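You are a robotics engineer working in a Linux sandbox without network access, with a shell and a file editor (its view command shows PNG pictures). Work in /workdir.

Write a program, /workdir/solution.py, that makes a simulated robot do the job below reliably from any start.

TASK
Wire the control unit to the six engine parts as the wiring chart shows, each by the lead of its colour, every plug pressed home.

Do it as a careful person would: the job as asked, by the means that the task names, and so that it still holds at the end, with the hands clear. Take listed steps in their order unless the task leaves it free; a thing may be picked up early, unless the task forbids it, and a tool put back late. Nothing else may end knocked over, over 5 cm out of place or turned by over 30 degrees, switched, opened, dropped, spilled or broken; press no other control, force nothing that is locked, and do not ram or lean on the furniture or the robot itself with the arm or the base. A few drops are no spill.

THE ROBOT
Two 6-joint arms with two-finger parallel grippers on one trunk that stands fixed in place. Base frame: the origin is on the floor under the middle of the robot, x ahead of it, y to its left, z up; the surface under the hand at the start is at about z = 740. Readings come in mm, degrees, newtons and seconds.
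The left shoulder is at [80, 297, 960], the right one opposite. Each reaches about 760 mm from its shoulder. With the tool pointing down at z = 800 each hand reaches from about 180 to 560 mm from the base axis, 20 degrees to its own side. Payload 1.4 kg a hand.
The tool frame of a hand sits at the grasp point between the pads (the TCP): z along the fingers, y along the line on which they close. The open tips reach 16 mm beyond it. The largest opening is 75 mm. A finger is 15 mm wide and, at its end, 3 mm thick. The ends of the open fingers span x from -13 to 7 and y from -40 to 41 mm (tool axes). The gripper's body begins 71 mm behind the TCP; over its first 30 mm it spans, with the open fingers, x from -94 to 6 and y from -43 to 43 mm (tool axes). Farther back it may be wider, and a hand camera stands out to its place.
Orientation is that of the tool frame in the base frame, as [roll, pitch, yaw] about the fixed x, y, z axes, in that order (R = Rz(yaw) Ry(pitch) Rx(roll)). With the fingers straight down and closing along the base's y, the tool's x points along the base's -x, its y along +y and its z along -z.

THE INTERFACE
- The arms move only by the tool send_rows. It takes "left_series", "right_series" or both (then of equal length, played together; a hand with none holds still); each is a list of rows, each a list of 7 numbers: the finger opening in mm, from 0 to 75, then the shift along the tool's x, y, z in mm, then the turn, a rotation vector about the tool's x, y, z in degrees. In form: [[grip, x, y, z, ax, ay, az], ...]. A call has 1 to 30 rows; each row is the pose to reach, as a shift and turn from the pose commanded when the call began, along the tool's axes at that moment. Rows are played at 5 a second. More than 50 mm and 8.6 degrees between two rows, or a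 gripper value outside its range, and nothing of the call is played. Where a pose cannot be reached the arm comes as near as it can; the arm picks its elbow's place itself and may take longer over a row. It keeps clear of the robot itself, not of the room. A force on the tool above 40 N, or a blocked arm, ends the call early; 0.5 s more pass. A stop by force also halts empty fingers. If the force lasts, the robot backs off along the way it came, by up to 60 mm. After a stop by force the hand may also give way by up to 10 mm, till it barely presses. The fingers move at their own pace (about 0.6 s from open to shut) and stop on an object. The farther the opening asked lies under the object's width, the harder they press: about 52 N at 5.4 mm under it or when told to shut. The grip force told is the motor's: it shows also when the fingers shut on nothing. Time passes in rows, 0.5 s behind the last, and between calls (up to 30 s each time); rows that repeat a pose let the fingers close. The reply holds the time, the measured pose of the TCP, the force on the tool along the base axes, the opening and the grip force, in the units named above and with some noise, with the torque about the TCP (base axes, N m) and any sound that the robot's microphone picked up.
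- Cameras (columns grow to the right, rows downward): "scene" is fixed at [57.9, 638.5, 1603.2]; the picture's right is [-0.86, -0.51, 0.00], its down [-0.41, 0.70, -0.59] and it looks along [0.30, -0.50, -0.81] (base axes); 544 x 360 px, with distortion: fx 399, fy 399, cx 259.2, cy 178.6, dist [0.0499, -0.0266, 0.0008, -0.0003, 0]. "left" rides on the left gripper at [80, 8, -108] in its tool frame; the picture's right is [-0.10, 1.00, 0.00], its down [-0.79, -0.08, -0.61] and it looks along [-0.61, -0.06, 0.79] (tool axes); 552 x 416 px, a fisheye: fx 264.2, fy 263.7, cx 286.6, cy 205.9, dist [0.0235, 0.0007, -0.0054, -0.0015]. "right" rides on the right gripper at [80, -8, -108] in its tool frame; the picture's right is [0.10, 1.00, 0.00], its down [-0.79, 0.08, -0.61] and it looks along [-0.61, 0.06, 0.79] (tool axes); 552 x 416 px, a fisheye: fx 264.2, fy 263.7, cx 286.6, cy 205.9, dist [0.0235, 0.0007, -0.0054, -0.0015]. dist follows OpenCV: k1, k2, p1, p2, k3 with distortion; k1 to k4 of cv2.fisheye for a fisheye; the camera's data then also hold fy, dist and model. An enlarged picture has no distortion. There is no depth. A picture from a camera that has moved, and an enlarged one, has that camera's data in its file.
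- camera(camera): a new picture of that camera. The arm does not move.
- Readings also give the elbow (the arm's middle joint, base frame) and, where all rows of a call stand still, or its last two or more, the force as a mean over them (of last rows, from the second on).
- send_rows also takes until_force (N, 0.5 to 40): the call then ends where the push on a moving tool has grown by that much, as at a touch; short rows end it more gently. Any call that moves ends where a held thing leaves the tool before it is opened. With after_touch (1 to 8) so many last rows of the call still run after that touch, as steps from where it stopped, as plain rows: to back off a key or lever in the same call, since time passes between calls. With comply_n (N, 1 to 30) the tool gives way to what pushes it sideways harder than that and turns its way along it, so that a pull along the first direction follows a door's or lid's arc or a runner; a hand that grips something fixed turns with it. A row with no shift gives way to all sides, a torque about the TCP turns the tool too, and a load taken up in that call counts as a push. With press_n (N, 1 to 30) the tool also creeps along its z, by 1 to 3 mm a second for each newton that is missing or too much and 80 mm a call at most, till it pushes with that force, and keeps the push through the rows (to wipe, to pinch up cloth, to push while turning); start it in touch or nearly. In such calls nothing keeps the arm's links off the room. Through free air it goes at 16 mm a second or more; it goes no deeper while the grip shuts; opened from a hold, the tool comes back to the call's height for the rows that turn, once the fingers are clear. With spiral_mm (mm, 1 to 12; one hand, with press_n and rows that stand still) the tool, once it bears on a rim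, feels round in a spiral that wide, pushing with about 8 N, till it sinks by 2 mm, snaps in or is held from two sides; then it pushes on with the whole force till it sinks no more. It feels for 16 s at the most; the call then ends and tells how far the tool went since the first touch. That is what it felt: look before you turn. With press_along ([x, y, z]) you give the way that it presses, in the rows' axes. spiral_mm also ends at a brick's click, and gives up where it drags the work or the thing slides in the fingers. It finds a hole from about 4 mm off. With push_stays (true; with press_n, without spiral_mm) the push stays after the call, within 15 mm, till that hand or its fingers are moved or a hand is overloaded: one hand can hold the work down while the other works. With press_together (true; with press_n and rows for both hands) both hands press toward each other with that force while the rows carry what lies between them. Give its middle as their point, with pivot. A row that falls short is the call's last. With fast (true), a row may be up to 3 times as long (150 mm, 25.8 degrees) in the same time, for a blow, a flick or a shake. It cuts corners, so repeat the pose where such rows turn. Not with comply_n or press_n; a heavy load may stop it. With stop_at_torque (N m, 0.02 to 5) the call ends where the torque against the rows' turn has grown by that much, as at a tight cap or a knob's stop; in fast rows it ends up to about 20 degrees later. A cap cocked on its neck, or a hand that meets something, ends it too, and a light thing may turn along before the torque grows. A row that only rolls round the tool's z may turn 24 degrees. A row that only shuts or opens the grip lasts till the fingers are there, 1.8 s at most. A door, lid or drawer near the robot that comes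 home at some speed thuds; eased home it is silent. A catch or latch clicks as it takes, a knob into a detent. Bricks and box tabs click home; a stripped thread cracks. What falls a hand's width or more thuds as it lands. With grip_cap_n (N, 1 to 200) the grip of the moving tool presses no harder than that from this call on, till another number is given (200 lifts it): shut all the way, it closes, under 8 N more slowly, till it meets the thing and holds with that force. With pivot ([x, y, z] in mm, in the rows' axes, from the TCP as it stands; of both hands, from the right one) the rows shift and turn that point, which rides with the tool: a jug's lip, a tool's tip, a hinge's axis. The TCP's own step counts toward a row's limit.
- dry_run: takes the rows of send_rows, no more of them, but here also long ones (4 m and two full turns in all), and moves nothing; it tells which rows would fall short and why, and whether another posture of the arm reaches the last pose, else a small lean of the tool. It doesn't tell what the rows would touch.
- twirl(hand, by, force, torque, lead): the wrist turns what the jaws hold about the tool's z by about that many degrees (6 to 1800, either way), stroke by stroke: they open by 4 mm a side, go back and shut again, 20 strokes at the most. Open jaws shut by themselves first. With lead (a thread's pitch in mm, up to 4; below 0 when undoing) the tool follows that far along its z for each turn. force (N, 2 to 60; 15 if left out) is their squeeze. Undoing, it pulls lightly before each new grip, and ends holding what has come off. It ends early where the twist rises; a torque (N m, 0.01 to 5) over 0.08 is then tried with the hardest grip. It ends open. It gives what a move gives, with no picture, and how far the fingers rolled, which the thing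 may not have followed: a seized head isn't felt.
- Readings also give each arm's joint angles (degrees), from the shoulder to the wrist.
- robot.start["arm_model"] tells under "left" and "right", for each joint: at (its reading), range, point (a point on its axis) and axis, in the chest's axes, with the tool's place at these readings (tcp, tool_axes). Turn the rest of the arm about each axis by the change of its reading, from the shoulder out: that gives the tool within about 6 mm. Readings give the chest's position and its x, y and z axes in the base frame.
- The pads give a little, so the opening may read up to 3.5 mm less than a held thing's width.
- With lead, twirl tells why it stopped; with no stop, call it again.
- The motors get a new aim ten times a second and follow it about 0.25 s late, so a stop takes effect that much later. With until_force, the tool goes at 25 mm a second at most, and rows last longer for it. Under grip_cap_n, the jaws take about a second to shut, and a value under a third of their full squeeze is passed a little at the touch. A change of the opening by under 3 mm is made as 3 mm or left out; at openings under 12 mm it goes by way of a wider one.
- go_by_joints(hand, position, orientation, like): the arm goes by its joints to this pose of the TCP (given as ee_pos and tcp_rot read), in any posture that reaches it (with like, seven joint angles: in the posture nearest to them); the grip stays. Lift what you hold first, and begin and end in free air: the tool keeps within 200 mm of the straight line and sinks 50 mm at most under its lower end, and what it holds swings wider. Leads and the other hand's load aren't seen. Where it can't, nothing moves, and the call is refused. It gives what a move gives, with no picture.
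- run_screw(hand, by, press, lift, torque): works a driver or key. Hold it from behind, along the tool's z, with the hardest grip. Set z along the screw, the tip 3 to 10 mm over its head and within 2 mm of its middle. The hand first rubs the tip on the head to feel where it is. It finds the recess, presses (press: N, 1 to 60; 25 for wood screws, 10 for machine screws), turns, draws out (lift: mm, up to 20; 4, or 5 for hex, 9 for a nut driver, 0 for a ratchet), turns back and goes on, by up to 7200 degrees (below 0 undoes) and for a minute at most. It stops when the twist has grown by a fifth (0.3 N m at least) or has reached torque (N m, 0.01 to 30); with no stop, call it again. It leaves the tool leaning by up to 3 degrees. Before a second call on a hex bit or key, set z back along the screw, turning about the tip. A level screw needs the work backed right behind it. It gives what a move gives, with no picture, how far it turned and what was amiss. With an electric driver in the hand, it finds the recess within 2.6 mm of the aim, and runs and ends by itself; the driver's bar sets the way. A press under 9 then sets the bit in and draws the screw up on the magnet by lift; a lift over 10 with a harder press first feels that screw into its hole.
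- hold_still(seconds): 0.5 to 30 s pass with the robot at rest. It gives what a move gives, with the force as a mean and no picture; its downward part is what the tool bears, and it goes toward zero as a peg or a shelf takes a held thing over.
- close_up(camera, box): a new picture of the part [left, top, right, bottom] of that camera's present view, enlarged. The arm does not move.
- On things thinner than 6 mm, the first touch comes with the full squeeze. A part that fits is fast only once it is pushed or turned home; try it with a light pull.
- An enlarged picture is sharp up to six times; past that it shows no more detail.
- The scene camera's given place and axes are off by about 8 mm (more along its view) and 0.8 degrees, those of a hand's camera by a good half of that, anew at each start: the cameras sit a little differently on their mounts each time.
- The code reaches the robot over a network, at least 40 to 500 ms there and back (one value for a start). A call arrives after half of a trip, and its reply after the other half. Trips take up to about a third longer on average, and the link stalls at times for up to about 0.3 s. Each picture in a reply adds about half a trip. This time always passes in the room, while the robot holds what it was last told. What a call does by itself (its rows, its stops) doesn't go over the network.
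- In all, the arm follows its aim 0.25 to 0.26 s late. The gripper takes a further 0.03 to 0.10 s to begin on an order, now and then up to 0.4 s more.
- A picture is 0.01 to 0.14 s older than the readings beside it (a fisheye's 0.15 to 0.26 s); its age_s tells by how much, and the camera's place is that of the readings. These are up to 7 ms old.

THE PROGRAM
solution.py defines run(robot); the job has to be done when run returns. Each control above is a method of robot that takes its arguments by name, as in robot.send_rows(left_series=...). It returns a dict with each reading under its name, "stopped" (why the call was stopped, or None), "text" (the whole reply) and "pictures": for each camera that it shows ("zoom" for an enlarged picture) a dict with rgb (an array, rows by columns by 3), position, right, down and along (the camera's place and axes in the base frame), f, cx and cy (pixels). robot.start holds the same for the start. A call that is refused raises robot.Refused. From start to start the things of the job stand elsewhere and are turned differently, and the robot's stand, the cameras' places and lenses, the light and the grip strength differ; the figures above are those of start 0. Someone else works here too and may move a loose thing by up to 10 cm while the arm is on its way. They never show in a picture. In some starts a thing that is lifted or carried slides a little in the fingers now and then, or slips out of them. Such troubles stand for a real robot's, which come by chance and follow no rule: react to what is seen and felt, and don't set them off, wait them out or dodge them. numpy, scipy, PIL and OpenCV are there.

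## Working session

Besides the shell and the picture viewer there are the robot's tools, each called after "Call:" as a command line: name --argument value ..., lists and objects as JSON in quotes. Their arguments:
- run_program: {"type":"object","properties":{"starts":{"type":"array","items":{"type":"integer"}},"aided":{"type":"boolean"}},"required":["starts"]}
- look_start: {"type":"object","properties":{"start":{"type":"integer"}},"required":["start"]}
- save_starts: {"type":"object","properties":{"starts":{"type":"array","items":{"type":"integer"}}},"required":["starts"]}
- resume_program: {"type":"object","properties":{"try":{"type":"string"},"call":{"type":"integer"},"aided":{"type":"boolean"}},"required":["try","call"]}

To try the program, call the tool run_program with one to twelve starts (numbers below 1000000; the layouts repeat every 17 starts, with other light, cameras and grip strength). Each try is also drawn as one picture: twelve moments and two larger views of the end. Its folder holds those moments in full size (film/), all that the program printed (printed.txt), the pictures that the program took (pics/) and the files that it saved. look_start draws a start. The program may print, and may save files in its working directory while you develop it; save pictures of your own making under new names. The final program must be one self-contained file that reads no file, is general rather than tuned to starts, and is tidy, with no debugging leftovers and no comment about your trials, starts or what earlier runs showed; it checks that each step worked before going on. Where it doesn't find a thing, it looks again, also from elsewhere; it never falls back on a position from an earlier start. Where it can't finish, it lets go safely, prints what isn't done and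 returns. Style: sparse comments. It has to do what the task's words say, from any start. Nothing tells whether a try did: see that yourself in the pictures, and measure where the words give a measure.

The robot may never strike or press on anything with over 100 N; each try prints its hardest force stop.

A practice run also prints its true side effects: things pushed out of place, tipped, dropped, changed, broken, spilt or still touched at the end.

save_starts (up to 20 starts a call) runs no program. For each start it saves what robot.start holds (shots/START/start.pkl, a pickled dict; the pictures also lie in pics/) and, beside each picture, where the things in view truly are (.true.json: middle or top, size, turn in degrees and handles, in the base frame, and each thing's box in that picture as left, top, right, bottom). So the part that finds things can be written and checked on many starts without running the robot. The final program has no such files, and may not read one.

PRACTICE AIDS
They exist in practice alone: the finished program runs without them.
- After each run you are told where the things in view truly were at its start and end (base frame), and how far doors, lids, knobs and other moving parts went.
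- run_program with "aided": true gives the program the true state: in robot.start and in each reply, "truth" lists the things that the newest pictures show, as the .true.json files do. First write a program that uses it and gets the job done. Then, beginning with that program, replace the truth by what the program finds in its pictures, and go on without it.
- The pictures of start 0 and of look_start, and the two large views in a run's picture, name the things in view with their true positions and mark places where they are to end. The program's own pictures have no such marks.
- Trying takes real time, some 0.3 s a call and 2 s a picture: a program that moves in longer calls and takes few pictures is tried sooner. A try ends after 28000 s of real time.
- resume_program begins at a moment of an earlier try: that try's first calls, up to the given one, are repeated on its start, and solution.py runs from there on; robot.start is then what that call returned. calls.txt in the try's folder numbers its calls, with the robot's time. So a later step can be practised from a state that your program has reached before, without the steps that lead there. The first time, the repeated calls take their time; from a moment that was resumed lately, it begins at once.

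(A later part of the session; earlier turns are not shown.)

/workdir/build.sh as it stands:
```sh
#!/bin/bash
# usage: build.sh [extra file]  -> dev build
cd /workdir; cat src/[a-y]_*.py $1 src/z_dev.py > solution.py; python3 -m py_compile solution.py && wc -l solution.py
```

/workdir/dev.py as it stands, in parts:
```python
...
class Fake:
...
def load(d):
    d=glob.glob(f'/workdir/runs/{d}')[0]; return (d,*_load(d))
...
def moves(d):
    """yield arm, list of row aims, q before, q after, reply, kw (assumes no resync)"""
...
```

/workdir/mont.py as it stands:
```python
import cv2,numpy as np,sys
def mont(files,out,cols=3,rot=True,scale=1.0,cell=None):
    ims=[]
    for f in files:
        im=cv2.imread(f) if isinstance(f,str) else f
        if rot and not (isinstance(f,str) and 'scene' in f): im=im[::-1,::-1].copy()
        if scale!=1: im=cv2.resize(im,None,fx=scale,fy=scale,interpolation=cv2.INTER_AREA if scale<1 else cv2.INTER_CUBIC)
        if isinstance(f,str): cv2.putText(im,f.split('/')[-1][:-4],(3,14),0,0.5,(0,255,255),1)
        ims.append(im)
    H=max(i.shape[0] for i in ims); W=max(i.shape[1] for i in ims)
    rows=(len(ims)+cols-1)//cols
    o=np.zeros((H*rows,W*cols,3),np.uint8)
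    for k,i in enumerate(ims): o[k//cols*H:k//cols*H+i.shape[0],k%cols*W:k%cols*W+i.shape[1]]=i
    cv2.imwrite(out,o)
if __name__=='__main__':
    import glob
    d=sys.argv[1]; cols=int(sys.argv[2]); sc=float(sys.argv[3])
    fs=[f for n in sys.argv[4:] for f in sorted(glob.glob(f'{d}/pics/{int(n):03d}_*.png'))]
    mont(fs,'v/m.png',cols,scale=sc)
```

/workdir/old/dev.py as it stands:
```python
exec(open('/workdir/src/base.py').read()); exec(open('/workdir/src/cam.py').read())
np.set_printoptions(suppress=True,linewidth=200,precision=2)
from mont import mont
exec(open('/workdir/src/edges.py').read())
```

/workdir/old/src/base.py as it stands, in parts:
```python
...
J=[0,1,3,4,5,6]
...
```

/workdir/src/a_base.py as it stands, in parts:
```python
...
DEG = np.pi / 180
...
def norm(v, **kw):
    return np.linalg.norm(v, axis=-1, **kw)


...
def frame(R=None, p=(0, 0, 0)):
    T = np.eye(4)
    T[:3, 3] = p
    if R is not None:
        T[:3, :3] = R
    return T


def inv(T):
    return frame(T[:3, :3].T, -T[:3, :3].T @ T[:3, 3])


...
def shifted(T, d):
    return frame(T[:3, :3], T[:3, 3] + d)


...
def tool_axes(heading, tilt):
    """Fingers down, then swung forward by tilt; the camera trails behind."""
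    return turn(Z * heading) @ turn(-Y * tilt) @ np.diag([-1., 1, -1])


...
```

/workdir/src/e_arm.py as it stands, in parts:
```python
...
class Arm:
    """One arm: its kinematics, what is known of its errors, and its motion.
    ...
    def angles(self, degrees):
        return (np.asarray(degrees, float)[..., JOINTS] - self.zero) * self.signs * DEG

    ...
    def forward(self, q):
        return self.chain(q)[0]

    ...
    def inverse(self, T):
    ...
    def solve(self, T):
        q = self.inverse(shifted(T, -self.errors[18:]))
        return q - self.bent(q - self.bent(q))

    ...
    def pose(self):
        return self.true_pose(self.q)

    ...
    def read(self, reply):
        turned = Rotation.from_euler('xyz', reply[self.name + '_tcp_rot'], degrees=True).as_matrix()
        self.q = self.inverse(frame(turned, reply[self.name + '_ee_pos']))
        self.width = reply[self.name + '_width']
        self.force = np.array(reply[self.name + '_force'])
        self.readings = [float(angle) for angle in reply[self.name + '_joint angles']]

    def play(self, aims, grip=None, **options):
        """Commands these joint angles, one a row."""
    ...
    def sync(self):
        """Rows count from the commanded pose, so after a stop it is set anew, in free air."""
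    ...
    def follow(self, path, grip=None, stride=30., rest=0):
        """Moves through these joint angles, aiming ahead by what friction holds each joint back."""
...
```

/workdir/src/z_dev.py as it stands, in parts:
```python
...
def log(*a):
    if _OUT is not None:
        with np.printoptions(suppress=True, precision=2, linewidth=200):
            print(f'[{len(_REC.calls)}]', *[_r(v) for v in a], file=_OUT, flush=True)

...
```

View /workdir/v/lag.png

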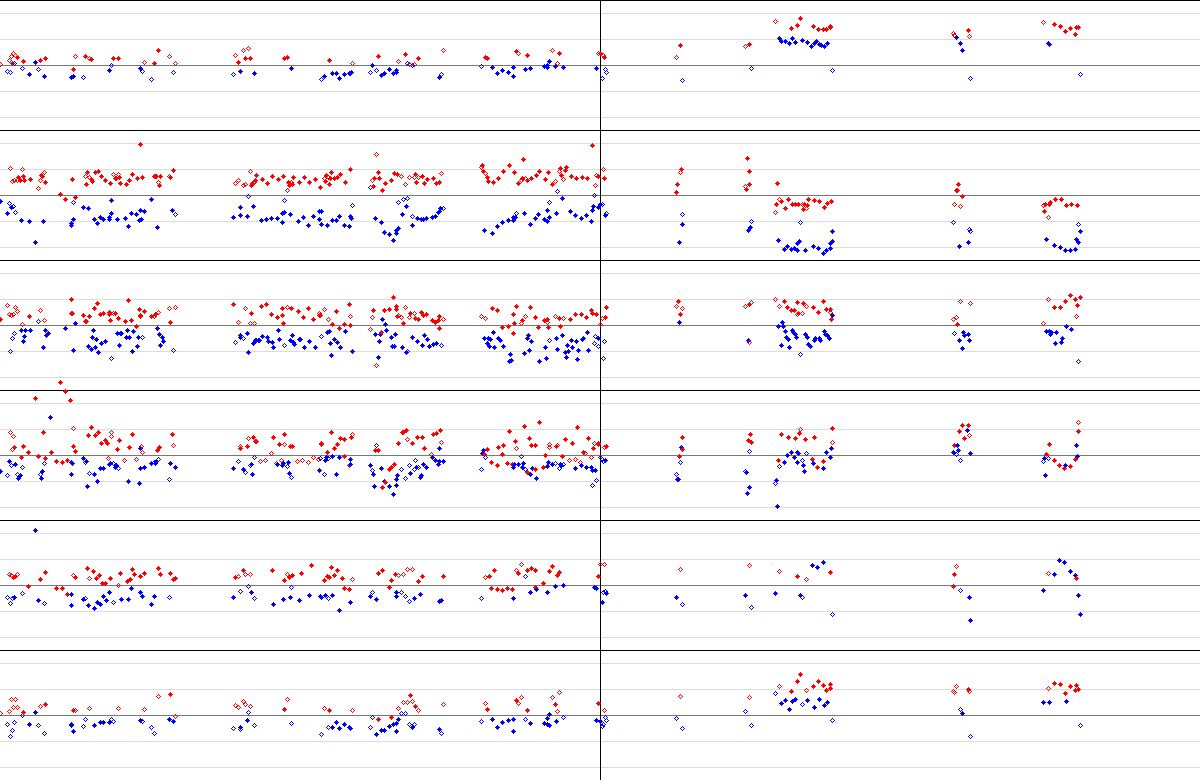

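```bash
cd /workdir; cat > t20.py <<'E'
from dev import *
lo,hi=int(sys.argv[2]),int(sys.argv[3])
for i,a,aims,q0,q1,r,kw in moves(sys.argv[1]):
    if lo<=i<=hi:
        print(i,a.name[0],len(aims)-1,'daim',(aims[-1]-aims[0])/DEG,'dq',(q1-q0)/DEG,'lag',(aims[-1]-q1)/DEG)
E
python3 t20.py '016*' 170 266
```

```text
170 l 16 daim [ 23.3   -3.26  12.08 -31.68  23.8   63.62] dq [ 22.68  -4.43  10.93 -30.18  22.76  63.36] lag [ 0.24  0.67  0.32 -0.73  0.24  0.25]
173 l 11 daim [ 1.61  3.52 -7.2   4.99  1.25  1.58] dq [ 1.62  3.6  -5.95  3.19  1.67  1.58] lag [ 0.23  0.58 -0.93  1.06 -0.18  0.26]
175 l 6 daim [ 0.7   1.87 -3.13  1.01 -1.57  0.8 ] dq [ 0.74  1.95 -3.56  1.83 -1.44  0.62] lag [ 0.19  0.51 -0.49  0.24 -0.31  0.44]
177 l 4 daim [ 0.51  1.31 -2.18 -0.95  2.83  0.86] dq [ 0.21  1.42 -2.45 -0.32  2.01  0.6 ] lag [ 0.48  0.4  -0.22 -0.39  0.5   0.69]
179 l 5 daim [-1.54 -4.44  5.53 -1.65 -2.65 -2.12] dq [-0.65 -3.12  4.68 -1.3  -1.23 -1.03] lag [-0.41 -0.92  0.63 -0.74 -0.92 -0.4 ]
181 l 6 daim [-0.04  3.42 -4.08  3.33 -0.39  1.  ] dq [-0.3   1.62 -2.57  1.84 -0.78  0.33] lag [-0.15  0.87 -0.88  0.74 -0.52  0.27]
183 l 4 daim [ 1.12  1.11 -1.65  0.57  2.24  0.22] dq [ 0.64  1.37 -1.96  1.19  1.47  0.32] lag [ 0.34  0.61 -0.57  0.12  0.25  0.16]
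185 l 5 daim [-1.17 -4.38  5.59 -3.69 -2.32 -1.37] dq [-0.57 -2.68  4.2  -2.54 -1.4  -0.92] lag [-0.26 -1.09  0.82 -1.03 -0.66 -0.29]
187 l 5 daim [ 0.86  3.38 -4.11  3.14 -0.01  1.12] dq [ 0.36  1.4  -2.22  1.25 -0.09  0.53] lag [ 0.23  0.9  -1.06  0.86 -0.58  0.3 ]
189 l 4 daim [ 0.58  1.11 -1.54  0.27  2.29  0.44] dq [ 0.55  1.32 -2.    1.2   1.36  0.16] lag [ 0.27  0.68 -0.6  -0.07  0.35  0.59]
191 l 5 daim [-1.54 -4.45  5.53 -3.23 -2.5  -1.74] dq [-0.93 -2.9   4.55 -2.77 -1.41 -0.87] lag [-0.35 -0.87  0.39 -0.53 -0.73 -0.28]
193 l 6 daim [ 0.88  3.46 -4.05  2.83 -0.03  1.11] dq [ 0.38  1.87 -2.95  1.87 -0.31  0.5 ] lag [ 0.16  0.72 -0.71  0.44 -0.45  0.33]
195 l 4 daim [ 0.63  0.99 -1.47 -1.41  2.43  0.55] dq [ 0.56  1.2  -1.82 -0.53  1.92  0.37] lag [ 0.22  0.51 -0.36 -0.45  0.05  0.52]
197 l 5 daim [-1.41 -4.38  5.54 -1.65 -2.38 -1.71] dq [-1.1  -2.94  4.74 -1.58 -1.89 -0.91] lag [-0.08 -0.93  0.44 -0.52 -0.44 -0.29]
199 l 6 daim [ 0.73  3.43 -4.08  2.89  2.06  1.05] dq [ 0.45  1.94 -2.99  1.82  1.57  0.39] lag [ 0.2   0.55 -0.64  0.55  0.05  0.38]
201 l 4 daim [ 0.67  0.89 -1.36 -1.29 -1.72  0.48] dq [ 0.66  1.12 -1.81 -0.41 -1.09  0.44] lag [ 0.21  0.33 -0.2  -0.34 -0.58  0.41]
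203 l 3 daim [ 0.29  0.71 -1.1   1.91  0.1   0.19] dq [ 0.16  0.38 -0.68  1.12 -0.05  0.22] lag [ 0.33  0.66 -0.62  0.45 -0.43  0.38]
204 l 6 daim [ 0.01 -1.26 -0.79 -7.25 -0.78 -0.37] dq [ 0.08  0.1  -0.31 -1.51 -0.17 -0.16] lag [ 0.26 -0.71 -1.11 -5.3  -1.04  0.17]
206 l 3 daim [-0.26  0.71  1.11  5.3   1.04 -0.17] dq [-0.1  -0.06  0.13  0.14 -0.01  0.06] lag [ 0.1   0.06 -0.13 -0.14  0.01 -0.06]
207 l 6 daim [-1.29 -4.26  5.6  -0.92 -0.82 -1.26] dq [-0.84 -3.33  5.   -0.91 -0.1  -0.91] lag [-0.35 -0.87  0.47 -0.15 -0.7  -0.41]
208 l 13 daim [ -3.97 -11.47  16.65  -5.1   -1.82  -3.6 ] dq [ -4.09 -11.4   16.72  -4.88  -2.23  -3.72] lag [-0.23 -0.95  0.4  -0.36 -0.29 -0.29]
209 l 8 daim [  0.04   9.92   2.16 -10.51   2.07   0.97] dq [  0.01   8.52   2.4  -10.54   1.52   0.39] lag [-0.2   0.46  0.16 -0.33  0.26  0.29]
210 l 4 daim [-0. -0.  0.  0. -0.  0.] dq [-0.    0.06 -0.09  0.08  0.22 -0.01] lag [-0.2   0.4   0.25 -0.41  0.04  0.3 ]
211 l 9 daim [ -0.99 -13.05   0.13  13.17  -0.96  -1.52] dq [ -0.8  -11.96   0.23  12.04  -0.35  -1.02] lag [-0.39 -0.69  0.15  0.72 -0.57 -0.2 ]
212 l 13 daim [-16.74 -16.22 -34.28  66.87  -0.21 -19.38] dq [-17.1  -16.69 -32.85  66.73  -0.58 -19.4 ] lag [-0.04 -0.23 -1.27  0.87 -0.21 -0.18]
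216 l 13 daim [ 13.11  38.83   1.46 -33.7  -22.02 -42.33] dq [ 12.82  37.81  -0.27 -32.49 -21.56 -42.25] lag [ 0.24  0.79  0.46 -0.34 -0.66 -0.26]
218 l 5 daim [ 0.11  3.55  1.72 -5.29  0.    0.9 ] dq [ 0.06  3.71  1.74 -5.14 -0.06  0.24] lag [ 0.29  0.63  0.44 -0.49 -0.6   0.4 ]
220 l 5 daim [-0.1   2.71  0.69 -3.4   0.01  0.11] dq [ 0.05  2.69  0.83 -3.48  0.09  0.1 ] lag [ 0.15  0.65  0.3  -0.41 -0.68  0.42]
221 l 4 daim [ 0. -0. -0.  0.  0.  0.] dq [ 0.07  0.16 -0.02 -0.02 -0.03  0.08] lag [ 0.08  0.49  0.32 -0.4  -0.66  0.33]
222 l 6 daim [-0.61 -7.06 -2.93  8.98 -0.   -0.84] dq [-0.32 -5.64 -2.27  8.37 -0.08 -0.08] lag [-0.22 -0.93 -0.33  0.21 -0.57 -0.42]
224 l 16 daim [  8.24  -9.85  20.75 -33.42  24.27  64.46] dq [  7.78 -11.58  20.16 -32.68  23.7   63.78] lag [ 0.24  0.79  0.26 -0.53 -0.    0.25]
227 l 9 daim [ 1.5   3.34 -5.75  2.27 -0.87  1.37] dq [ 1.46  3.46 -4.7   1.19 -0.57  1.2 ] lag [ 0.29  0.67 -0.8   0.55 -0.3   0.42]
229 l 6 daim [ 0.8   1.99 -3.13  0.86  2.59  0.61] dq [ 0.87  2.24 -3.6   1.44  1.84  0.66] lag [ 0.22  0.42 -0.33 -0.03  0.45  0.37]
231 l 4 daim [ 0.27  1.35 -2.31  1.22 -1.83  0.33] dq [ 0.41  1.19 -2.3   1.21 -0.81  0.35] lag [ 0.09  0.59 -0.33 -0.01 -0.57  0.36]
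233 l 4 daim [ 0.24  0.86 -1.33 -0.66  0.02  0.18] dq [ 0.12  0.91 -1.34 -0.06 -0.1   0.25] lag [ 0.2   0.54 -0.32 -0.6  -0.45  0.29]
234 l 6 daim [ 0.14 -1.14 -1.09 -6.21 -0.75 -0.28] dq [-0.01  0.04 -0.22 -0.79 -0.27 -0.15] lag [ 0.36 -0.65 -1.2  -6.02 -0.93  0.15]
236 l 3 daim [-0.36  0.65  1.2   6.02  0.93 -0.15] dq [-0.1  -0.03  0.08  0.23  0.16  0.14] lag [ 0.1   0.03 -0.08 -0.23 -0.16 -0.14]
237 l 6 daim [-1.21 -4.22  5.49 -0.92 -0.58 -0.97] dq [-0.75 -3.29  5.26 -1.01 -0.11 -0.69] lag [-0.36 -0.89  0.14 -0.13 -0.63 -0.41]
239 l 4 daim [ 1.06  2.65 -2.41  1.28  0.13  1.32] dq [ 0.42  1.34 -1.78  0.79 -0.18  0.41] lag [ 0.28  0.42 -0.49  0.36 -0.33  0.5 ]
241 l 4 daim [ 0.09  1.2  -1.9   0.7   1.95  0.1 ] dq [ 0.28  1.3  -2.19  1.18  1.48  0.47] lag [ 0.09  0.32 -0.2  -0.11  0.15  0.12]
243 l 5 daim [-1.33 -4.01  4.89 -2.77 -2.24 -1.46] dq [-0.89 -2.48  3.76 -1.86 -1.54 -0.97] lag [-0.35 -1.2   0.93 -1.02 -0.56 -0.38]
245 l 4 daim [ 0.07  2.98 -3.49  2.49  0.05  1.01] dq [-0.08  1.23 -2.09  1.18 -0.07  0.24] lag [-0.21  0.54 -0.48  0.29 -0.44  0.39]
247 l 3 daim [ 0.81  0.97 -1.22 -1.26  1.92  0.13] dq [ 0.43  1.01 -1.33 -0.29  1.26  0.18] lag [ 0.17  0.5  -0.37 -0.68  0.22  0.34]
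249 l 5 daim [-0.89 -4.03  4.91 -1.42 -1.96 -1.26] dq [-0.69 -2.8   4.38 -1.62 -1.59 -0.94] lag [-0.03 -0.73  0.16 -0.48 -0.15  0.02]
251 l 6 daim [ 0.65  3.05 -3.59  2.42  1.85  1.02] dq [ 0.36  1.52 -2.42  1.15  1.11  0.54] lag [ 0.26  0.81 -1.01  0.8   0.59  0.5 ]
253 l 4 daim [ 0.62  1.12 -1.76  0.79 -1.45  0.52] dq [ 0.63  1.49 -2.53  1.58 -0.54  0.57] lag [ 0.26  0.43 -0.24  0.01 -0.32  0.45]
255 l 4 daim [ 0.29  0.74 -0.97 -1.22  1.88  0.23] dq [ 0.13  0.79 -1.13 -0.33  1.15  0.2 ] lag [ 0.41  0.39 -0.09 -0.88  0.41  0.48]
256 l 6 daim [-0.04 -0.99 -1.33 -5.93 -1.68 -0.47] dq [-0.   -0.09  0.02 -1.22 -0.29 -0.19] lag [ 0.37 -0.52 -1.44 -5.59 -0.98  0.2 ]
258 l 3 daim [-0.37  0.52  1.44  5.59  0.98 -0.2 ] dq [-0.    0.07  0.01  0.18  0.26  0.14] lag [ 0.   -0.07 -0.01 -0.18 -0.26 -0.14]
259 l 6 daim [-1.03 -4.33  5.53 -0.79 -1.48 -0.86] dq [-0.81 -3.63  5.57 -0.82 -1.29 -0.85] lag [-0.22 -0.77 -0.05 -0.15 -0.46 -0.15]
261 l 5 daim [-0.07  3.   -2.84  1.52 -0.11  0.89] dq [-0.17  1.6  -2.06  0.69 -0.14  0.17] lag [-0.12  0.63 -0.83  0.68 -0.43  0.57]
263 l 4 daim [ 0.84  1.1  -1.75  0.72  0.11  0.19] dq [ 0.4   1.11 -2.11  1.22 -0.06  0.5 ] lag [ 0.33  0.62 -0.47  0.18 -0.25  0.27]
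265 l 5 daim [-0.84 -4.06  4.99 -2.97 -0.13 -1.12] dq [-0.42 -2.47  3.91 -1.7  -0.21 -0.59] lag [-0.09 -0.97  0.61 -1.09 -0.17 -0.26]
266 l 13 daim [ -4.2  -11.29  16.35  -4.26  -2.16  -3.62] dq [ -4.16 -11.65  16.64  -4.82  -2.06  -3.66] lag [-0.13 -0.61  0.32 -0.54 -0.27 -0.22]
```

```bash
cd /workdir; ls exp; for r in runs/01[1-5]*; do echo $r $(wc -l < $r/calls.txt); done; cat > t21.py <<'E'
from dev import *
d,start,calls=load(sys.argv[1]); rb=Fake(start); arms={h:Arm(rb,h) for h in('left','right')}
out=[];J=[]
for i,(n,kw,r) in enumerate(calls):
    if n in('camera','close_up'):
        (k,p),=r['pictures'].items(); a=arms[kw['camera']]
        if n=='camera':
            u,_,vt=np.linalg.svd(np.array([p['right'],p['down'],p['along']]).T)
            q=a.inverse(frame(u@vt,p['position'])@inv(a.given_mount))
            out.append((q-a.q)/DEG)
        if i<60 and i>30: print(i,n,{k:v for k,v in p.items() if k in('position','along','age_s')})
    elif 'left_width' in r:
        for a in arms.values(): a.read(r)
        a=arms['left']; J.append((a.angles(a.readings)-a.q)/DEG)
out=np.array(out); print(len(out),out.mean(0),out.std(0)); J=np.array(J); print(J.mean(0),J.std(0))
print(calls[44][2]['text'])
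print(calls[43][2].keys())
E
python3 t21.py '016*'
```

```text
e3.py
e4.py
e5.py
e6.py
head5.py
t6.py
t7.py
runs/011_start0 17
runs/012_start0 48
runs/013_start0 45
runs/014_start0 43
runs/015_start0 49
31 camera {'position': array([ 152.7,  314. , 1077.2]), 'along': array([ 0.77, -0.07, -0.63]), 'age_s': 0.232}
32 close_up {'position': array([ 152.6,  314. , 1077.1]), 'along': array([ 0.77, -0.07, -0.63]), 'age_s': 0.21}
33 close_up {'position': array([ 152.6,  314. , 1077.1]), 'along': array([ 0.77, -0.07, -0.63]), 'age_s': 0.218}
35 close_up {'position': array([361. , 428.3, 854.2]), 'along': array([ 0.16, -0.92, -0.37]), 'age_s': 0.211}
37 close_up {'position': array([361.7, 430. , 827.7]), 'along': array([ 0.16, -0.92, -0.37]), 'age_s': 0.207}
41 close_up {'position': array([364. , 430.5, 850.1]), 'along': array([ 0.17, -0.91, -0.37]), 'age_s': 0.233}
43 camera {'position': array([286.8,  51.3, 854.2]), 'along': array([ 0.92, -0.06, -0.39]), 'age_s': 0.233}
44 close_up {'position': array([286.7,  51.3, 854.2]), 'along': array([ 0.92, -0.06, -0.39]), 'age_s': 0.218}
46 close_up {'position': array([308.9,  49.7, 855.2]), 'along': array([ 0.92, -0.06, -0.39]), 'age_s': 0.205}
48 close_up {'position': array([321.5,  50.1, 855.5]), 'along': array([ 0.92, -0.06, -0.4 ]), 'age_s': 0.222}
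50 close_up {'position': array([330.3,  50.4, 855.8]), 'along': array([ 0.92, -0.06, -0.39]), 'age_s': 0.206}
53 close_up {'position': array([338.2,  49.1, 854.4]), 'along': array([ 0.93, -0.06, -0.37]), 'age_s': 0.233}
56 close_up {'position': array([312.9,  53.4, 854.5]), 'along': array([ 0.91, -0.05, -0.4 ]), 'age_s': 0.219}
58 close_up {'position': array([322.7,  48.5, 856.2]), 'along': array([ 0.92, -0.05, -0.39]), 'age_s': 0.219}
64 [ 0.01  0.06 -0.11  0.07  0.    0.04] [0.07 0.08 0.13 0.12 0.05 0.08]
[-0.01  0.01  0.07 -0.08  0.   -0.01] [0.04 0.05 0.06 0.06 0.05 0.05]
4.24 times; it has an f, cx and cy of its own
dict_keys(['stopped', 'text', 'taken', 'pictures'])
```

```bash
cd /workdir; cat > t20.py <<'E'
from dev import *
lo,hi=int(sys.argv[2]),int(sys.argv[3])
calls=load(sys.argv[1])[2]
for i,a,aims,q0,q1,r,kw in moves(sys.argv[1]):
    if lo<=i<=hi and calls[i+1][0] in ('camera','close_up'):
        (k,p),=calls[i+1][2]['pictures'].items()
        u,_,vt=np.linalg.svd(np.array([p['right'],p['down'],p['along']]).T)
        q=a.inverse(frame(u@vt,p['position'])@inv(a.given_mount))
        print(i,a.name[0],len(aims)-1,'last',(aims[-1]-aims[-2])/DEG,'lag',(aims[-1]-q1)/DEG,'piclag',(aims[-1]-q)/DEG, 'jl',(aims[-1]-a.angles(a.readings))/DEG)
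print(repr(p['along'].tolist()),p['position'].tolist())
print(r['text'])
E
python3 t20.py '016*' 170 236
```

```text
170 l 16 last [0. 0. 0. 0. 0. 0.] lag [ 0.24  0.67  0.32 -0.73  0.24  0.25] piclag [ 0.24  0.65  0.5  -0.93  0.21  0.18] jl [ 0.27  0.62  0.24 -0.61  0.25  0.29]
173 l 11 last [ 0.14  0.32 -0.57  0.24 -0.01  0.13] lag [ 0.23  0.58 -0.93  1.06 -0.18  0.26] piclag [ 0.23  0.55 -0.76  0.91 -0.19  0.25] jl [ 0.27  0.54 -0.96  1.18 -0.19  0.28]
175 l 6 last [ 0.11  0.31 -0.56  0.1  -0.19  0.12] lag [ 0.19  0.51 -0.49  0.24 -0.31  0.44] piclag [ 0.22  0.51 -0.33  0.07 -0.34  0.36] jl [ 0.27  0.51 -0.59  0.39 -0.36  0.38]
177 l 4 last [ 0.11  0.31 -0.5  -0.05  0.23  0.23] lag [ 0.48  0.4  -0.22 -0.39  0.5   0.69] piclag [ 0.47  0.35  0.02 -0.61  0.53  0.65] jl [ 0.48  0.32 -0.27 -0.26  0.56  0.74]
179 l 5 last [-0.11 -0.55  0.93 -0.31 -0.33 -0.17] lag [-0.41 -0.92  0.63 -0.74 -0.92 -0.4 ] piclag [-0.44 -1.02  0.86 -0.97 -0.93 -0.49] jl [-0.46 -0.93  0.56 -0.71 -0.89 -0.38]
181 l 6 last [ 0.01  0.33 -0.49  0.19 -0.11  0.02] lag [-0.15  0.87 -0.88  0.74 -0.52  0.27] piclag [-0.1   0.86 -0.67  0.45 -0.48  0.28] jl [-0.1   0.79 -0.91  0.81 -0.48  0.32]
183 l 4 last [ 0.18  0.34 -0.47 -0.01  0.06  0.  ] lag [ 0.34  0.61 -0.57  0.12  0.25  0.16] piclag [ 0.39  0.6  -0.38 -0.11  0.34  0.18] jl [ 0.43  0.6  -0.57  0.18  0.36  0.23]
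185 l 5 last [-0.07 -0.52  0.87 -0.6  -0.29 -0.13] lag [-0.26 -1.09  0.82 -1.03 -0.66 -0.29] piclag [-0.24 -1.13  0.95 -1.22 -0.69 -0.29] jl [-0.24 -1.18  0.72 -0.9  -0.66 -0.23]
187 l 5 last [ 0.06  0.33 -0.53  0.15 -0.01  0.07] lag [ 0.23  0.9  -1.06  0.86 -0.58  0.3 ] piclag [ 0.27  0.81 -0.81  0.63 -0.5   0.33] jl [ 0.31  0.8  -1.09  0.93 -0.57  0.39]
189 l 4 last [ 0.13  0.32 -0.47 -0.02  0.06  0.07] lag [ 0.27  0.68 -0.6  -0.07  0.35  0.59] piclag [ 0.26  0.63 -0.29 -0.42  0.36  0.58] jl [ 0.3   0.61 -0.63 -0.09  0.32  0.63]
191 l 5 last [-0.15 -0.52  0.85 -0.52 -0.3  -0.12] lag [-0.35 -0.87  0.39 -0.53 -0.73 -0.28] piclag [-0.31 -0.93  0.6  -0.76 -0.71 -0.3 ] jl [-0.35 -0.94  0.31 -0.42 -0.68 -0.3 ]
193 l 6 last [ 0.04  0.31 -0.5   0.18 -0.02  0.06] lag [ 0.16  0.72 -0.71  0.44 -0.45  0.33] piclag [ 0.16  0.58 -0.44  0.24 -0.45  0.33] jl [ 0.13  0.72 -0.74  0.52 -0.51  0.31]
195 l 4 last [ 0.13  0.25 -0.37 -0.08  0.12  0.1 ] lag [ 0.22  0.51 -0.36 -0.45  0.05  0.52] piclag [ 0.25  0.39 -0.12 -0.61  0.08  0.47] jl [ 0.26  0.51 -0.41 -0.3   0.02  0.56]
197 l 5 last [-0.15 -0.56  0.91 -0.29 -0.33 -0.13] lag [-0.08 -0.93  0.44 -0.52 -0.44 -0.29] piclag [-0.12 -0.86  0.46 -0.62 -0.48 -0.33] jl [-0.05 -0.98  0.33 -0.35 -0.46 -0.25]
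199 l 6 last [ 0.06  0.31 -0.51  0.21  0.02  0.05] lag [ 0.2   0.55 -0.64  0.55  0.05  0.38] piclag [ 0.2   0.5  -0.43  0.38  0.05  0.34] jl [ 0.28  0.55 -0.75  0.74  0.1   0.4 ]
201 l 4 last [ 0.15  0.21 -0.35 -0.04 -0.27  0.1 ] lag [ 0.21  0.33 -0.2  -0.34 -0.58  0.41] piclag [ 0.28  0.28  0.03 -0.54 -0.46  0.48] jl [ 0.25  0.34 -0.31 -0.26 -0.51  0.49]
204 l 6 last [0. 0. 0. 0. 0. 0.] lag [ 0.26 -0.71 -1.11 -5.3  -1.04  0.17] piclag [ 0.29 -0.71 -0.96 -5.47 -1.    0.09] jl [ 0.35 -0.71 -1.2  -5.2  -1.    0.2 ]
212 l 13 last [0. 0. 0. 0. 0. 0.] lag [-0.04 -0.23 -1.27  0.87 -0.21 -0.18] piclag [-0.02 -0.33 -1.06  0.71 -0.19 -0.23] jl [ 0.02 -0.28 -1.33  0.91 -0.19 -0.05]
216 l 13 last [0. 0. 0. 0. 0. 0.] lag [ 0.24  0.79  0.46 -0.34 -0.66 -0.26] piclag [-0.06  0.77  0.61 -0.31 -0.78 -0.63] jl [ 0.23  0.75  0.43 -0.29 -0.71 -0.28]
218 l 5 last [ 0.01  0.77  0.36 -1.03 -0.03  0.03] lag [ 0.29  0.63  0.44 -0.49 -0.6   0.4 ] piclag [ 0.    0.62  0.5  -0.33 -0.74 -0.01] jl [ 0.24  0.6   0.35 -0.28 -0.7   0.32]
222 l 6 last [-0.03 -0.95 -0.35  1.28 -0.03 -0.02] lag [-0.22 -0.93 -0.33  0.21 -0.57 -0.42] piclag [-0.49 -0.91 -0.32  0.37 -0.63 -0.76] jl [-0.17 -0.95 -0.49  0.3  -0.49 -0.41]
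224 l 16 last [0. 0. 0. 0. 0. 0.] lag [ 0.24  0.79  0.26 -0.53 -0.    0.25] piclag [ 0.23  0.76  0.47 -0.78  0.01  0.17] jl [ 0.27  0.7   0.26 -0.42  0.08  0.25]
227 l 9 last [ 0.16  0.39 -0.56  0.11 -0.04  0.13] lag [ 0.29  0.67 -0.8   0.55 -0.3   0.42] piclag [ 0.31  0.61 -0.5   0.22 -0.25  0.47] jl [ 0.28  0.63 -0.79  0.55 -0.29  0.52]
229 l 6 last [ 0.13  0.34 -0.56  0.12  0.14  0.1 ] lag [ 0.22  0.42 -0.33 -0.03  0.45  0.37] piclag [ 0.22  0.41 -0.12 -0.29  0.46  0.36] jl [ 0.28  0.42 -0.32  0.01  0.5   0.43]
231 l 4 last [ 0.06  0.31 -0.54  0.12 -0.22  0.06] lag [ 0.09  0.59 -0.33 -0.01 -0.57  0.36] piclag [ 0.06  0.63 -0.17 -0.26 -0.63  0.31] jl [ 0.05  0.57 -0.43  0.04 -0.62  0.36]
234 l 6 last [0. 0. 0. 0. 0. 0.] lag [ 0.36 -0.65 -1.2  -6.02 -0.93  0.15] piclag [ 0.32 -0.62 -1.05 -6.19 -1.02  0.04] jl [ 0.33 -0.61 -1.35 -5.83 -0.96  0.06]
[0.9246, -0.072, -0.3741] [339.9, 212.9, 854.7]
time_s: 1791.2
left_ee_pos: [292.7, 433.9, 1009.1]
left_tcp_rot: [179.9, 10.7, -155.6]
left_force: [-1.9, -1.7, -2.1]
left_ft_torque: [0.02, 0.01, 0.02]
left_width: 33.5
left_gripper_force: 0.0
left_joint angles: [-29.6, -0.8, 0.0, 97.9, 72.3, 89.1, -5.2]
left_elbow: [73.8, 308.1, 1224.0]
right_ee_pos: [295.1, -443.0, 1013.5]
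right_tcp_rot: [-179.9, 14.2, 154.2]
right_force: [-0.1, 0.7, 0.0]
right_ft_torque: [-0.03, 0.01, -0.03]
right_width: 74.7
right_gripper_force: 0.1
right_joint angles: [-31.2, -2.4, 0.0, 98.6, 69.7, 88.8, -5.3]
right_elbow: [68.0, -305.0, 1224.0]
right joints allow a turn about the tool's z of: [130.0, -120.0]
chest position: [-0.1, -0.1, 959.7]
chest axes: [[1.0, 0.0, 0.0], [0.0, 1.0, 0.0], [0.0, 0.0, 1.0]]
stops so far: 2
```

```bash
cd /workdir; cat > exp/e7.py <<'E'
import time
def run(robot):
    arms=[Arm(robot,n) for n in('left','right')]
    rng=np.random.default_rng(int(robot.start['right_ee_pos'][1]*10)%1000)
    left,right=arms
    right.follow([right.solve(frame(tool_axes(-25*DEG,12*DEG),(290,-440,1010)))])
    left.follow([left.solve(frame(tool_axes(0,31*DEG),(400,250,960)))],rest=1); left.sync()
    a=left
    for x,z in((440,800),(530,930)):
      for y in (30,180,300,450):
        for stride,rest in((3,0),(3,2),(6,1)):
            goal=np.array([x,y,z])+rng.normal(0,3,3)
            az=np.arctan2(y-297,x-200)
            s=-np.sign(az)*max(0,.4-abs(az))
            way=np.array([1,s,0])
            T=frame(tool_axes(0,31*DEG),goal-way*62+rng.normal(0,2,3))
            a.follow([a.solve(shifted(T,(-20,rng.normal(0,40),50))),a.solve(T)],rest=1)
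            errs=[];lags=[]
            for gap in (42,27,14,4,-1):
                want=goal-way*gap
                d=want-a.pose[:3,3]
                A=a.forward(a.aim); n=int(norm(d)/stride)+1
                rows=[a.inverse(shifted(A,d*k/n)) for k in range(1,n+1)]
                a.play(rows+rows[-1:]*rest); time.sleep(.5)
                errs.append(a.pose[:3,3]-want); lags.append((a.aim-a.q)/DEG)
            log('T',x,y,stride,rest,*errs)
            log('  L',*lags)
E
./build.sh exp/e7.py
```

```text
1377 solution.py
```

Call:
run_program --starts '[0,1,2]'

```text
start 0: the program ran to its end; ended at 355 s after 147 calls; force stops 0; side effects: none; picture: runs/017_start0/film.png
truly, at the start (base frame, mm): blue lead middle [372.0, -159.0, 743.0]; blue plug middle [356.0, -31.0, 747.0], turned -3.0 degrees; blue plug middle [402.0, -33.0, 747.0], turned -3.0 degrees; red lead middle [444.0, 46.0, 743.0]; red plug middle [372.0, 155.0, 747.0], turned 23.0 degrees; red plug middle [414.0, 173.0, 747.0], turned 23.0 degrees; yellow lead middle [289.0, -153.0, 743.0]; yellow plug middle [265.0, -25.0, 747.0], turned 0.0 degrees; yellow plug middle [311.0, -25.0, 747.0], turned 0.0 degrees; green lead middle [248.0, 459.0, 743.0]; green plug middle [246.0, 329.0, 747.0], turned -171.0 degrees; green plug middle [291.0, 336.0, 747.0], turned -171.0 degrees; orange lead middle [279.0, 235.0, 743.0]; orange plug middle [258.0, 128.0, 747.0], turned 170.0 degrees; orange plug middle [304.0, 120.0, 747.0], turned 170.0 degrees; white lead middle [377.0, 429.0, 743.0]
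truly, at the end (base frame, mm): blue lead middle [372.0, -159.0, 743.0]; blue plug middle [356.0, -31.0, 747.0], turned -3.0 degrees; blue plug middle [402.0, -33.0, 747.0], turned -3.0 degrees; red lead middle [444.0, 46.0, 743.0]; red plug middle [372.0, 155.0, 747.0], turned 23.0 degrees; red plug middle [414.0, 173.0, 747.0], turned 23.0 degrees; yellow lead middle [289.0, -153.0, 743.0]; yellow plug middle [265.0, -25.0, 747.0], turned 0.0 degrees; yellow plug middle [311.0, -25.0, 747.0], turned 0.0 degrees; green lead middle [248.0, 459.0, 743.0]; green plug middle [246.0, 329.0, 747.0], turned -171.0 degrees; green plug middle [291.0, 336.0, 747.0], turned -171.0 degrees; orange lead middle [279.0, 235.0, 743.0]; orange plug middle [258.0, 128.0, 747.0], turned 170.0 degrees; orange plug middle [304.0, 120.0, 747.0], turned 170.0 degrees; white lead middle [377.0, 429.0, 743.0]

start 1: the program ran to its end; ended at 340 s after 147 calls; force stops 0; side effects: none; picture: runs/017_start1/film.png
truly, at the start (base frame, mm): blue lead middle [426.0, -221.0, 743.0]; blue plug middle [454.0, -94.0, 747.0], turned -23.0 degrees; blue plug middle [497.0, -112.0, 747.0], turned -23.0 degrees; red lead middle [497.0, 116.0, 743.0]; red plug middle [442.0, 234.0, 747.0], turned 15.0 degrees; red plug middle [486.0, 246.0, 747.0], turned 15.0 degrees; yellow lead middle [295.0, -236.0, 743.0]; yellow plug middle [320.0, -108.0, 747.0], turned -22.0 degrees; yellow plug middle [363.0, -125.0, 747.0], turned -22.0 degrees; green lead middle [410.0, 472.0, 745.0]; green plug middle [323.0, 376.0, 747.0], turned 147.0 degrees; green plug middle [360.0, 352.0, 748.0], turned 146.0 degrees; orange lead middle [247.0, 114.0, 741.0]; orange plug middle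 [287.0, -10.0, 747.0], turned -152.0 degrees; orange plug middle [327.0, 11.0, 747.0], turned -152.0 degrees; white lead middle [379.0, 466.0, 744.0]
truly, at the end (base frame, mm): blue lead middle [426.0, -221.0, 743.0]; blue plug middle [454.0, -94.0, 747.0], turned -23.0 degrees; blue plug middle [497.0, -112.0, 747.0], turned -23.0 degrees; red lead middle [497.0, 116.0, 743.0]; red plug middle [442.0, 234.0, 747.0], turned 15.0 degrees; red plug middle [486.0, 246.0, 747.0], turned 15.0 degrees; yellow lead middle [295.0, -236.0, 743.0]; yellow plug middle [320.0, -108.0, 747.0], turned -22.0 degrees; yellow plug middle [363.0, -125.0, 747.0], turned -22.0 degrees; green lead middle [410.0, 472.0, 745.0]; green plug middle [323.0, 376.0, 747.0], turned 147.0 degrees; green plug middle [360.0, 352.0, 748.0], turned 146.0 degrees; orange lead middle [247.0, 114.0, 741.0]; orange plug middle [287.0, -10.0, 747.0], turned -152.0 degrees; orange plug middle [327.0, 11.0, 747.0], turned -152.0 degrees; white lead middle [379.0, 466.0, 744.0]

start 2: the program ran to its end; ended at 364 s after 147 calls; force stops 0; side effects: none; picture: runs/017_start2/film.png
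truly, at the start (base frame, mm): blue lead middle [473.0, -142.0, 772.0]; blue plug middle [431.0, -33.0, 747.0], turned 13.0 degrees; blue plug middle [475.0, -21.0, 747.0], turned 14.0 degrees; red lead middle [400.0, 77.0, 743.0]; red plug middle [325.0, 183.0, 747.0], turned 25.0 degrees; red plug middle [367.0, 203.0, 747.0], turned 25.0 degrees; yellow lead middle [369.0, -155.0, 743.0]; yellow plug middle [326.0, -32.0, 747.0], turned 9.0 degrees; yellow plug middle [372.0, -25.0, 747.0], turned 9.0 degrees; green lead middle [294.0, 451.0, 743.0]; green plug middle [255.0, 327.0, 747.0], turned 173.0 degrees; green plug middle [301.0, 321.0, 747.0], turned 173.0 degrees; orange lead middle [219.0, 244.0, 743.0]; orange plug middle [230.0, 114.0, 747.0], turned -165.0 degrees; orange plug middle [274.0, 126.0, 747.0], turned -165.0 degrees; white lead middle [463.0, 422.0, 743.0]
truly, at the end (base frame, mm): blue lead middle [473.0, -142.0, 772.0]; blue plug middle [431.0, -33.0, 747.0], turned 13.0 degrees; blue plug middle [475.0, -21.0, 747.0], turned 14.0 degrees; red lead middle [400.0, 77.0, 743.0]; red plug middle [325.0, 183.0, 747.0], turned 25.0 degrees; red plug middle [367.0, 203.0, 747.0], turned 25.0 degrees; yellow lead middle [369.0, -155.0, 743.0]; yellow plug middle [326.0, -32.0, 747.0], turned 9.0 degrees; yellow plug middle [372.0, -25.0, 747.0], turned 9.0 degrees; green lead middle [294.0, 451.0, 743.0]; green plug middle [255.0, 327.0, 747.0], turned 173.0 degrees; green plug middle [301.0, 321.0, 747.0], turned 173.0 degrees; orange lead middle [219.0, 244.0, 743.0]; orange plug middle [230.0, 114.0, 747.0], turned -165.0 degrees; orange plug middle [274.0, 126.0, 747.0], turned -165.0 degrees; white lead middle [463.0, 422.0,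 743.0]
```

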